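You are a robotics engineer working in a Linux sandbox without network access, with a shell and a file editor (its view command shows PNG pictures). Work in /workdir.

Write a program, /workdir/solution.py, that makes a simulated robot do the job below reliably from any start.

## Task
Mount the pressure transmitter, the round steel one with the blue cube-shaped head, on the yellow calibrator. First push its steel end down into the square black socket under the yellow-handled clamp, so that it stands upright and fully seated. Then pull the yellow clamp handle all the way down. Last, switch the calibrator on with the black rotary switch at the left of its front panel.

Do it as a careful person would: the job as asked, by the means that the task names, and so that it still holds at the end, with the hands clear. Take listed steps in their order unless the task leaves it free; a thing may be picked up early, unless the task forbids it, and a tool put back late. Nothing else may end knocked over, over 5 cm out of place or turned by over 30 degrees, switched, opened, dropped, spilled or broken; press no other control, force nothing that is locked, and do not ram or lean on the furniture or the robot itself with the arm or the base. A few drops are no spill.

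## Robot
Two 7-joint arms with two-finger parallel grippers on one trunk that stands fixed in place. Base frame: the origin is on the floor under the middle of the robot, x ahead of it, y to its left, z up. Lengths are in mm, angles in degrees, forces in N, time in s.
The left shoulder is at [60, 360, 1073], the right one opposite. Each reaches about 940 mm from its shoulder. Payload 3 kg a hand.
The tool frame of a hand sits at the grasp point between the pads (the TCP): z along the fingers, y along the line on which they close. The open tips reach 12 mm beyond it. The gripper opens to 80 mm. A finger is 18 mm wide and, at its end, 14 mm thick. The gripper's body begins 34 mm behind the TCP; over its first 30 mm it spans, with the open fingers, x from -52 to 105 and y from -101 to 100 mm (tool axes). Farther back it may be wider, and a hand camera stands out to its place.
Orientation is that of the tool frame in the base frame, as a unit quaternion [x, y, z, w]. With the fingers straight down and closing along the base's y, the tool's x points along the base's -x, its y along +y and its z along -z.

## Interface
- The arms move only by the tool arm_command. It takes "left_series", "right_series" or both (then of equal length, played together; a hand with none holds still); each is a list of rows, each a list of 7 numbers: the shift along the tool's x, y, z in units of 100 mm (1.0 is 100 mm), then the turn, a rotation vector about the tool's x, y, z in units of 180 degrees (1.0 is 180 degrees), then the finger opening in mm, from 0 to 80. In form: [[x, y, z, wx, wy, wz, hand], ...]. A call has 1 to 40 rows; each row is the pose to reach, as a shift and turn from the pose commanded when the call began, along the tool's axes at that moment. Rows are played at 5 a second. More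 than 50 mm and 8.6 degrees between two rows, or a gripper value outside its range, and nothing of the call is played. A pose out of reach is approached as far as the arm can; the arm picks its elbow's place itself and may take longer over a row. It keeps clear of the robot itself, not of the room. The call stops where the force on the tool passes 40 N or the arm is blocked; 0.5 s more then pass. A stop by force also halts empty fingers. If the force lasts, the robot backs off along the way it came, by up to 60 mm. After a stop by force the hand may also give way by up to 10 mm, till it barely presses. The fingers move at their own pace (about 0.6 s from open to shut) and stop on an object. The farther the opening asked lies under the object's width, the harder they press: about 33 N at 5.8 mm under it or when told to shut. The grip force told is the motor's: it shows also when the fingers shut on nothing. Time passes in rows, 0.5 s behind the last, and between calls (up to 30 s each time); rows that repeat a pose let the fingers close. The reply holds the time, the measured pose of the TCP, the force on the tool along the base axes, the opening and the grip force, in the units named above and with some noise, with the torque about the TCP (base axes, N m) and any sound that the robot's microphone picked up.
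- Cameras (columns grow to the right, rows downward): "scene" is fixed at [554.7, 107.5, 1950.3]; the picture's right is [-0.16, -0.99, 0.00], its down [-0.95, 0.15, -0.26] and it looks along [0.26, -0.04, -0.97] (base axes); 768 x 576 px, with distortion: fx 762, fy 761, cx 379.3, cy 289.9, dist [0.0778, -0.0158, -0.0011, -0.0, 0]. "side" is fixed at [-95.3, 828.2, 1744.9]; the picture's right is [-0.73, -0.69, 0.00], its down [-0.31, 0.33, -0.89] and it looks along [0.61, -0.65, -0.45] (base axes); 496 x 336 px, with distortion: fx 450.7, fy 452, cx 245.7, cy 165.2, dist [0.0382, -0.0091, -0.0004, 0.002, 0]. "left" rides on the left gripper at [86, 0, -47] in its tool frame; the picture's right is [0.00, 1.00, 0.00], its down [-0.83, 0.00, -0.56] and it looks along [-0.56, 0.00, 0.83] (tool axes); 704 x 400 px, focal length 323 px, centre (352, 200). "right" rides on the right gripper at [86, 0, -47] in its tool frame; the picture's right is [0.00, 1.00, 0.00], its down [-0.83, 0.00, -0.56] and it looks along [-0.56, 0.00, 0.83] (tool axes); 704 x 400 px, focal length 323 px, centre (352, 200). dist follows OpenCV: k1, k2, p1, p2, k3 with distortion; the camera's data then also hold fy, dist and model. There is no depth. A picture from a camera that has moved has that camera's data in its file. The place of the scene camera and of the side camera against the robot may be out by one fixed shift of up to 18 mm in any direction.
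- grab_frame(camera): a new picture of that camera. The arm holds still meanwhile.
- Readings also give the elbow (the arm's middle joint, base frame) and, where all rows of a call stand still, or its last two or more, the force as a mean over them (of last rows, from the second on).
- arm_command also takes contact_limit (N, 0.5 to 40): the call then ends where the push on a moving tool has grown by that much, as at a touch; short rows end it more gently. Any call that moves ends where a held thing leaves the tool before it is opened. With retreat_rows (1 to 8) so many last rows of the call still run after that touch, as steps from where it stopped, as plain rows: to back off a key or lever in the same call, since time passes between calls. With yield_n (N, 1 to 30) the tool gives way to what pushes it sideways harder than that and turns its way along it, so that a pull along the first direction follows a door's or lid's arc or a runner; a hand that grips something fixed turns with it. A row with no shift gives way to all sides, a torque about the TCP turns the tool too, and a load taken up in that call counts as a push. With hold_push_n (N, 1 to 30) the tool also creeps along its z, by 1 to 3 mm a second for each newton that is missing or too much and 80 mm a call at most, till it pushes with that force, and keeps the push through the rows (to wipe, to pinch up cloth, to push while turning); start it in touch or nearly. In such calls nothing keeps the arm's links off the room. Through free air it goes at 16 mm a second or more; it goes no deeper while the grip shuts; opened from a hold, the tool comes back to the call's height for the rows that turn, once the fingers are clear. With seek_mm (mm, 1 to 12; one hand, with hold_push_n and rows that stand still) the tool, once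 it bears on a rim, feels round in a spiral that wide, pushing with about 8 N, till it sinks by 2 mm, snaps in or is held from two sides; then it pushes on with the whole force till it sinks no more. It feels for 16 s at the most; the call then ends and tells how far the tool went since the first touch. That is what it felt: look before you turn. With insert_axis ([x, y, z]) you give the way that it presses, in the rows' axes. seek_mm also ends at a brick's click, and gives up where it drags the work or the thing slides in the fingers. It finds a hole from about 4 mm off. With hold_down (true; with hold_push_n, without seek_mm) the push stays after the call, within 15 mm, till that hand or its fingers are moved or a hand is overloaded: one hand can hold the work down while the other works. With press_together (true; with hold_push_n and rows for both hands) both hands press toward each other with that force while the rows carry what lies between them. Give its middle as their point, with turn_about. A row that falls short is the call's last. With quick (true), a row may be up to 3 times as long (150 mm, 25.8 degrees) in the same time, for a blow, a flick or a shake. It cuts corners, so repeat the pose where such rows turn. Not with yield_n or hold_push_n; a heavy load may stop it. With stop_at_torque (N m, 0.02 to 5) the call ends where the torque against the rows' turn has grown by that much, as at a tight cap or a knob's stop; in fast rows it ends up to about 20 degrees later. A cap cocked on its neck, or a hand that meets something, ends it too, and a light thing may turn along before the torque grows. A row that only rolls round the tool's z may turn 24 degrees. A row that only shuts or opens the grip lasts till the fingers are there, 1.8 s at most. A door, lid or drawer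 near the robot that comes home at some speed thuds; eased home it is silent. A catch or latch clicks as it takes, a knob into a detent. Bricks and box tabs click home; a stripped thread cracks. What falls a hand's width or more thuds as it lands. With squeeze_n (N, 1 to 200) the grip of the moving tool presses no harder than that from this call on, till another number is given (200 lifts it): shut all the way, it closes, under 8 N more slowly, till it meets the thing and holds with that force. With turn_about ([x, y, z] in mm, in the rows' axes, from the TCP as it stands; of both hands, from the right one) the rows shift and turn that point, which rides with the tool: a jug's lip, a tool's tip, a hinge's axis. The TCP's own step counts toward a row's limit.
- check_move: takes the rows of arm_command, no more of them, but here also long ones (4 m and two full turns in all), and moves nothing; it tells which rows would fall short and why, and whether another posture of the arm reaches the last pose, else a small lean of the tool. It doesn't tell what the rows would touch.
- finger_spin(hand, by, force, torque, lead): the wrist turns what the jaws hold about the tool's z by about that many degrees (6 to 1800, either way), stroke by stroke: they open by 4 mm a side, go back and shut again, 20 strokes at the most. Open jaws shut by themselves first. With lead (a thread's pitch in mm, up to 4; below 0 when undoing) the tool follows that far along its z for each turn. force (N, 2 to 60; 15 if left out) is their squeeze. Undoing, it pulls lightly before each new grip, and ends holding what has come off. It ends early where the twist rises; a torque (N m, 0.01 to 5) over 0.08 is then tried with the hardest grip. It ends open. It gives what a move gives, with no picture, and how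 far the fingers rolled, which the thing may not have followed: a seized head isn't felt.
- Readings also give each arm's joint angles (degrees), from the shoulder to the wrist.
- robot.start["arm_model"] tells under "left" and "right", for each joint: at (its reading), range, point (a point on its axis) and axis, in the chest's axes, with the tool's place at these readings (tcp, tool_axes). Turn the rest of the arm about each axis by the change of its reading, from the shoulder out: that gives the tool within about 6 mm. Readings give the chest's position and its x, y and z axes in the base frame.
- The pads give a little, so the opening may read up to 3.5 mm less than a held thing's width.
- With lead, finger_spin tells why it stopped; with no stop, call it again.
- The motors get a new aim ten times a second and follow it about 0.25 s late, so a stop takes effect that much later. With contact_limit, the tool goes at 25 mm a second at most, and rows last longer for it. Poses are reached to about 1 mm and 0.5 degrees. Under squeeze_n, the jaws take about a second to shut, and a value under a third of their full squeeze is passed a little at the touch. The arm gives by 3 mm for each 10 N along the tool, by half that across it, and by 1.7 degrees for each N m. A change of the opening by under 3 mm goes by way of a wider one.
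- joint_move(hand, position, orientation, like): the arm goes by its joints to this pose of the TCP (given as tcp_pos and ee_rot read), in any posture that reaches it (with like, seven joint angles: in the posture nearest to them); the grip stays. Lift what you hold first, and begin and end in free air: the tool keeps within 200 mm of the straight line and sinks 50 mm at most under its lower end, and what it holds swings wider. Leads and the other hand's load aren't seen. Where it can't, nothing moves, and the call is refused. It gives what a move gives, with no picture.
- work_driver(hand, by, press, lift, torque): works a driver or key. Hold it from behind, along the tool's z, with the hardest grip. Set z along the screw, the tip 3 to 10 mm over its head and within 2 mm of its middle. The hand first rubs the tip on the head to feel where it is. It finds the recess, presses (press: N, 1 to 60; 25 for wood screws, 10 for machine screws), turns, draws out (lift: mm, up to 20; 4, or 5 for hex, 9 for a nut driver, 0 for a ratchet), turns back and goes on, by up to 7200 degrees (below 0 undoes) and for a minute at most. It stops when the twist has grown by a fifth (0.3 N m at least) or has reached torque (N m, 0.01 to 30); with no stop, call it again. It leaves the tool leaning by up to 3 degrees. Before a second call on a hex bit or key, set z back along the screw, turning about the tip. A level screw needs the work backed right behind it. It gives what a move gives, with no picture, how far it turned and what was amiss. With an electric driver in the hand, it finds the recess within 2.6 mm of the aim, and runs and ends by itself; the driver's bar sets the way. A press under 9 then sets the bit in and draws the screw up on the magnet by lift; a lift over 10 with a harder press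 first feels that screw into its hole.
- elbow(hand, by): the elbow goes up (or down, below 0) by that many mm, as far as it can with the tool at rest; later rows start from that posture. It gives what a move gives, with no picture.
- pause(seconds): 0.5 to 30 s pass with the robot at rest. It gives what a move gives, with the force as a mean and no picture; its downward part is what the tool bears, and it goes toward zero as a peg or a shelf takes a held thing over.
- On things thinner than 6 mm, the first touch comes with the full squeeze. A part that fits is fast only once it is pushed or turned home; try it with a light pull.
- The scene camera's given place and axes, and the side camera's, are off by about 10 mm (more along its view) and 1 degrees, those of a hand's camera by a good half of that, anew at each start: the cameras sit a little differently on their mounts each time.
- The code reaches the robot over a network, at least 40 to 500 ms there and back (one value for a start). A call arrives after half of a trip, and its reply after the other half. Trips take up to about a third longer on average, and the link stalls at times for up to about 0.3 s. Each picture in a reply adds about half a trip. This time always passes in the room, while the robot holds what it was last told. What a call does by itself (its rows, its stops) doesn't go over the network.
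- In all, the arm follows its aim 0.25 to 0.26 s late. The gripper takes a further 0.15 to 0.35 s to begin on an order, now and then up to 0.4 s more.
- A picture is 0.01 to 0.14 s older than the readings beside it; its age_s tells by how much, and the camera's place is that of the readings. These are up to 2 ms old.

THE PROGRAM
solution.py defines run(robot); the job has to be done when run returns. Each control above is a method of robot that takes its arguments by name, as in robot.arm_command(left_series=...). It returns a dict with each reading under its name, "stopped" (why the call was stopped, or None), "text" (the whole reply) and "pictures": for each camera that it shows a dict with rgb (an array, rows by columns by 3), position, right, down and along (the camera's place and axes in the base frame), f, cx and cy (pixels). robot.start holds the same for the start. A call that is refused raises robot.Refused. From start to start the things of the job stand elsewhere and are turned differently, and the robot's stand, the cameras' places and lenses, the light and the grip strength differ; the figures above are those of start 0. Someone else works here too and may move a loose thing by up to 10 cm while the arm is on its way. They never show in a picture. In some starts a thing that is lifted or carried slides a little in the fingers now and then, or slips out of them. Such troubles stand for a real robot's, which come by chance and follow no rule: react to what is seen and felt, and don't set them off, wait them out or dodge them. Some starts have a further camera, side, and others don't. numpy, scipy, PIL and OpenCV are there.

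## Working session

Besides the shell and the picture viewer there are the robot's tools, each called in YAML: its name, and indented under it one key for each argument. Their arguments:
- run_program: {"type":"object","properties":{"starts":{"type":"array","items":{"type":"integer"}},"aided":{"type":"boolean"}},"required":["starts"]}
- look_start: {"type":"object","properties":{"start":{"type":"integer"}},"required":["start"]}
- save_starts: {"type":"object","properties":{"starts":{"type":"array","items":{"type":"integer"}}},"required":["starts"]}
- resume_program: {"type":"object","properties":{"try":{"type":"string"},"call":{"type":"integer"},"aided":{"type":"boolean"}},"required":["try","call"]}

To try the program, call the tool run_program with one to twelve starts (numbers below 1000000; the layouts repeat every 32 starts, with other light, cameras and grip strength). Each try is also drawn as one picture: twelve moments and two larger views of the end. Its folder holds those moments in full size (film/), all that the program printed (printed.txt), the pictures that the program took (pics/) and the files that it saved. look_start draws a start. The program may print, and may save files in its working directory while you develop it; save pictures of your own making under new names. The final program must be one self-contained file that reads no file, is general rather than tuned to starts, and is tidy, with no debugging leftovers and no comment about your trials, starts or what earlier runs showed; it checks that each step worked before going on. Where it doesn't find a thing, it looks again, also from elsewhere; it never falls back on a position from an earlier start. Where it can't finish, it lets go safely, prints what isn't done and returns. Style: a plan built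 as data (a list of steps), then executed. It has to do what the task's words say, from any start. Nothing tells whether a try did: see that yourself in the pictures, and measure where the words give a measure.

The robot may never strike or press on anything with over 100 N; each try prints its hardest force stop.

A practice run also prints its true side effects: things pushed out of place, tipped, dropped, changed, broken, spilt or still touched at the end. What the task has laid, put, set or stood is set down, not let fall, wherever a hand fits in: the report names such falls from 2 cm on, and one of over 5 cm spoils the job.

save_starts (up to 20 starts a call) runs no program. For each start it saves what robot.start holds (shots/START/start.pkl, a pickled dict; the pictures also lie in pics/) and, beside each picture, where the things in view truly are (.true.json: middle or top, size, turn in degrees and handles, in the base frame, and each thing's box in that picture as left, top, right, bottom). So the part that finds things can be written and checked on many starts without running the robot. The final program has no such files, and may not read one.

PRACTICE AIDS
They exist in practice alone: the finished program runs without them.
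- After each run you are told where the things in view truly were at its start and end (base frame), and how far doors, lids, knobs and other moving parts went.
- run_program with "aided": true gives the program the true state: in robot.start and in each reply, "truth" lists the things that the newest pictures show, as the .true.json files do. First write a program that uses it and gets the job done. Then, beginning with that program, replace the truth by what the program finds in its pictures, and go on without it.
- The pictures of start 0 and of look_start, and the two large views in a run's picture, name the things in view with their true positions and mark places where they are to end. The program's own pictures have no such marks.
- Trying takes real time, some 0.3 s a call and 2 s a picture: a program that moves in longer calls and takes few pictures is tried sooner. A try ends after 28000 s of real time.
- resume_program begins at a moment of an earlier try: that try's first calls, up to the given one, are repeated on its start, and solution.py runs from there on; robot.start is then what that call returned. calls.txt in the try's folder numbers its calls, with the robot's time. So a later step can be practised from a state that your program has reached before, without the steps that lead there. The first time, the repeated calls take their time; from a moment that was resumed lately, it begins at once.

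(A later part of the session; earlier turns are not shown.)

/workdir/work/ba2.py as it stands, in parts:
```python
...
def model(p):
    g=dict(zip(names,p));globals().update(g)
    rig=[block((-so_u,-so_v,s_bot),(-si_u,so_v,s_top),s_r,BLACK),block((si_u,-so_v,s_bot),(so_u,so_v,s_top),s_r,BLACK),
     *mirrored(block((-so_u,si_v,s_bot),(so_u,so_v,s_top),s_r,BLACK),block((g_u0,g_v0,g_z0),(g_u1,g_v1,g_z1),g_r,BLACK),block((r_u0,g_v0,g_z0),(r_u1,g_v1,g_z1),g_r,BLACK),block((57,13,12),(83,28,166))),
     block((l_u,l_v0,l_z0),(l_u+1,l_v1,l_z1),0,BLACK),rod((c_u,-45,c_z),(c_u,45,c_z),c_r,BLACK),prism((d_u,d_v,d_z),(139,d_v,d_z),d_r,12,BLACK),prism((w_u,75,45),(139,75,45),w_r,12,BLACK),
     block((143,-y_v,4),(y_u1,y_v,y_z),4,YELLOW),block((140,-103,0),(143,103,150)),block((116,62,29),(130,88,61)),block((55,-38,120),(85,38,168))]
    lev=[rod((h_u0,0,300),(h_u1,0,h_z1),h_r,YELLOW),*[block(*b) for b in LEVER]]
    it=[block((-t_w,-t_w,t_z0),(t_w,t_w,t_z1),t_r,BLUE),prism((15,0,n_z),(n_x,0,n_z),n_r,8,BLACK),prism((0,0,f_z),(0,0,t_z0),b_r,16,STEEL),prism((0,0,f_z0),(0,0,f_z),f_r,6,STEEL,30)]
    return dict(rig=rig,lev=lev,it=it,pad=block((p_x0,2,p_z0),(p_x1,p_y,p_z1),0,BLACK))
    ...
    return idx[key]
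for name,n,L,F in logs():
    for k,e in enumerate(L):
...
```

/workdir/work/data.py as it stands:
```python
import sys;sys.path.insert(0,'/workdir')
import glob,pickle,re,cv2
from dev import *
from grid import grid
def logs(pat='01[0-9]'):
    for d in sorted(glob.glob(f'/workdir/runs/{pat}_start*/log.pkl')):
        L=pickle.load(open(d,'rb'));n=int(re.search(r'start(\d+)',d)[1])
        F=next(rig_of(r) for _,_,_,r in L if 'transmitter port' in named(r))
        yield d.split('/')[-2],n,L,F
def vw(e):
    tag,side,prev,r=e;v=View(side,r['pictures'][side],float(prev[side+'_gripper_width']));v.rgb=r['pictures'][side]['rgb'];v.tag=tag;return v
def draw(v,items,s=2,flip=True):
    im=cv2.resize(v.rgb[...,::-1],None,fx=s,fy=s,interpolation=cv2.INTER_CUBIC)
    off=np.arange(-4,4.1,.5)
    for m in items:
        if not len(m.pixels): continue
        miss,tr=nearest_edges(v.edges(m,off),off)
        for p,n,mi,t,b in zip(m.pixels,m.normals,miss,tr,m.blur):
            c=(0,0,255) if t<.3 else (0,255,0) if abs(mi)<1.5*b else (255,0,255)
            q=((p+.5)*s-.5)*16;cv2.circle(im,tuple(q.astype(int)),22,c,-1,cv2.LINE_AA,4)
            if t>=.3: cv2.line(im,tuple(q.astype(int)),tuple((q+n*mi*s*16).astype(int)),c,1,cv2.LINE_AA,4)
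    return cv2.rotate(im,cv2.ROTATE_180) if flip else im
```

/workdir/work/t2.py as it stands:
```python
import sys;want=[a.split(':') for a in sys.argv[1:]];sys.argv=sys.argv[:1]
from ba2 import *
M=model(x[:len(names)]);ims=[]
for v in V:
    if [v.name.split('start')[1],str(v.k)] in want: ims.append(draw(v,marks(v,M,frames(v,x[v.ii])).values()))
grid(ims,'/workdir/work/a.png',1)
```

View /workdir/work/a.png

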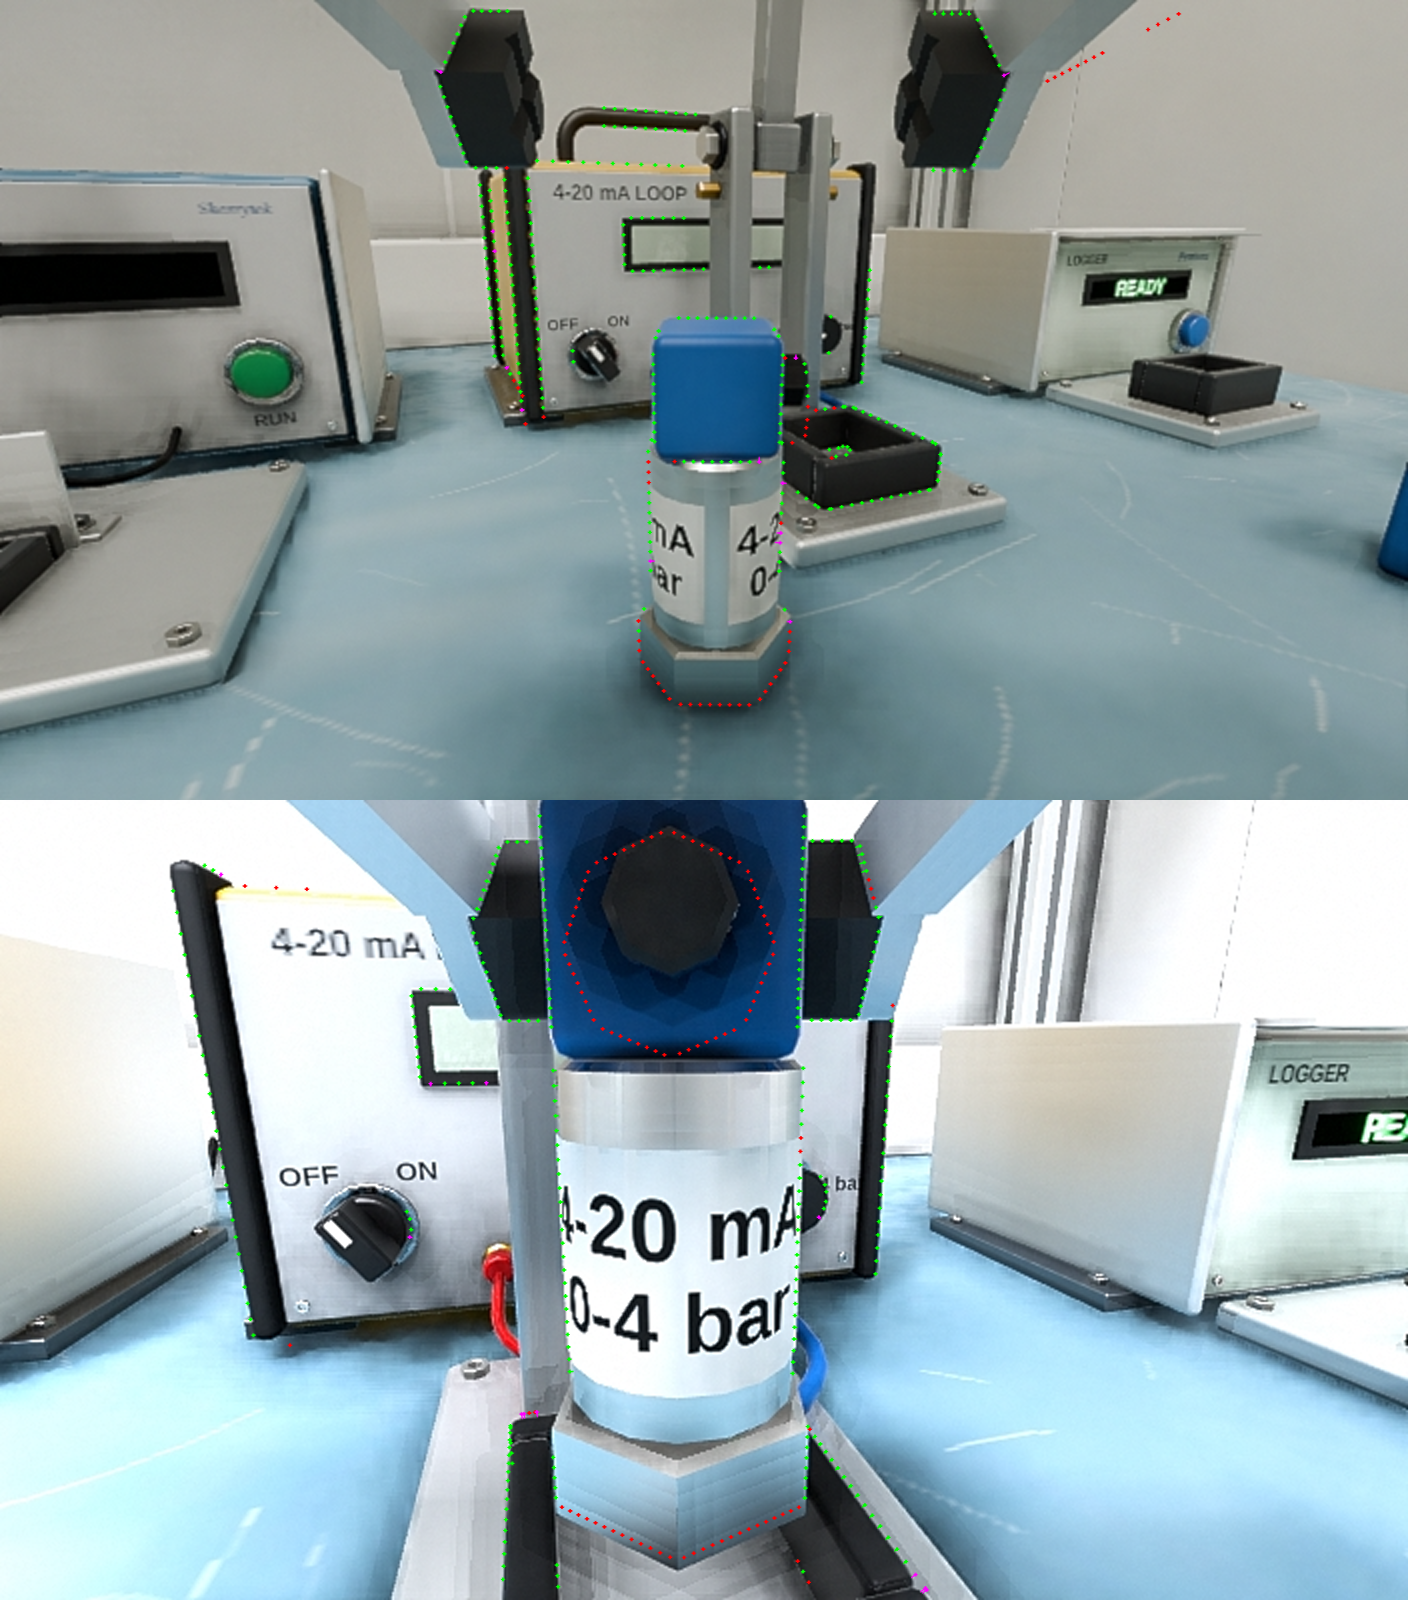

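```bash
cd /workdir; sed -i 's/block((r_u0,g_v0,g_z0),(r_u1,g_v1,g_z1),g_r,BLACK)/block((296,105.3,1.6),(r_u1,115,155.5),4.7,BLACK)/; s/prism((15,0,n_z),(n_x,0,n_z),n_r,8,BLACK)/prism((15,0,81),(21,0,81),7,8,HIDING)/; s/for name,n,L,F in logs():/for name,n,L,F in logs("01[2-9]"):/' work/ba2.py; python3 work/ba2.py 3,2,2,1.5,1.5,1.5 1.2 r_u1=322 f_z0=0 g_r=4.5 | head -2; sed -i 's/values()))/values(),1.4))/; s/a.png.,1)/a.png'"'"',2)/' work/t2.py; python3 work/t2.py 4:6 4:7 4:8 4:9 8:9 8:1
```

```text
so_u=32.1(0.1) so_v=28.3(0.1) si_u=25.0(0.1) si_v=21.0(0.1) s_top=31.9(0.1) s_bot=12.9(0.1) s_r=1.1(0.3) g_u0=136.0(0.3) g_u1=164.1(0.2) g_v0=103.9(1.0) g_v1=116.5(0.9) g_z0=0.2(0.4) g_z1=156.1(0.2) g_r=5.8(0.5) r_u0=320.0(6.0) r_u1=322.0(0.2) l_u=138.4(0.1) l_v0=-54.8(0.1) l_v1=55.1(0.1) l_z0=91.9(0.1) l_z1=121.4(0.1) c_u=230.4(0.1) c_z=185.9(0.1) c_r=5.5(0.1) d_u=117.2(0.4) d_v=-68.2(0.2) d_z=50.6(0.2) d_r=12.4(0.1) w_u=133.6(2.8) w_r=12.9(0.1) y_u1=319.2(0.2) y_v=108.8(0.1) y_z=150.3(0.1) h_u0=70.7(0.1) h_u1=79.4(0.5) h_r=10.2(0.1) h_z1=356.2(2.9) t_w=14.9(0.1) t_z0=66.0(0.1) t_z1=96.4(0.1) t_r=3.6(0.3) n_x=25.0(6.0) n_z=81.0(6.0) n_r=8.0(6.0) b_r=17.5(0.1) f_r=21.2(0.1) f_z=15.6(1.4) f_z0=0.4(0.3) p_x0=-9.5(0.2) p_x1=9.6(0.2) p_y=9.1(0.1) p_z0=-4.6(0.1) p_z1=9.6(0.1)
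it 0 2487 found 0.94 in1 0.81 med 0.33 | it 2 2662 found 0.78 in1 0.54 med 0.62 | it 3 1522 found 0.50 in1 0.34 med 0.56 | lev 0 838 found 0.95 in1 0.55 med 0.89 | pad 0 3101 found 0.93 in1 0.83 med 0.39 | pad 1 3137 found 0.96 in1 0.84 med 0.34 | rig 0 1633 found 0.93 in1 0.84 med 0.32 | rig 1 1270 found 0.87 in1 0.76 med 0.33 | rig 2 1587 found 0.93 in1 0.83 med 0.37 | rig 3 1431 found 0.95 in1 0.86 med 0.37 | rig 4 3103 found 0.93 in1 0.33 med 1.21 | rig 5 1294 found 0.95 in1 0.51 med 0.93 | rig 6 1227 found 0.96 in1 0.91 med 0.17 | rig 7 146 found 0.95 in1 0.71 med 0.40 | rig 10 2659 found 0.94 in1 0.88 med 0.26 | rig 11 849 found 0.98 in1 0.92 med 0.24 | rig 12 717 found 0.87 in1 0.63 med 0.54 | rig 13 469 found 0.97 in1 0.64 med 0.67 | rig 14 2280 found 0.78 in1 0.72 med 0.38 | 
```

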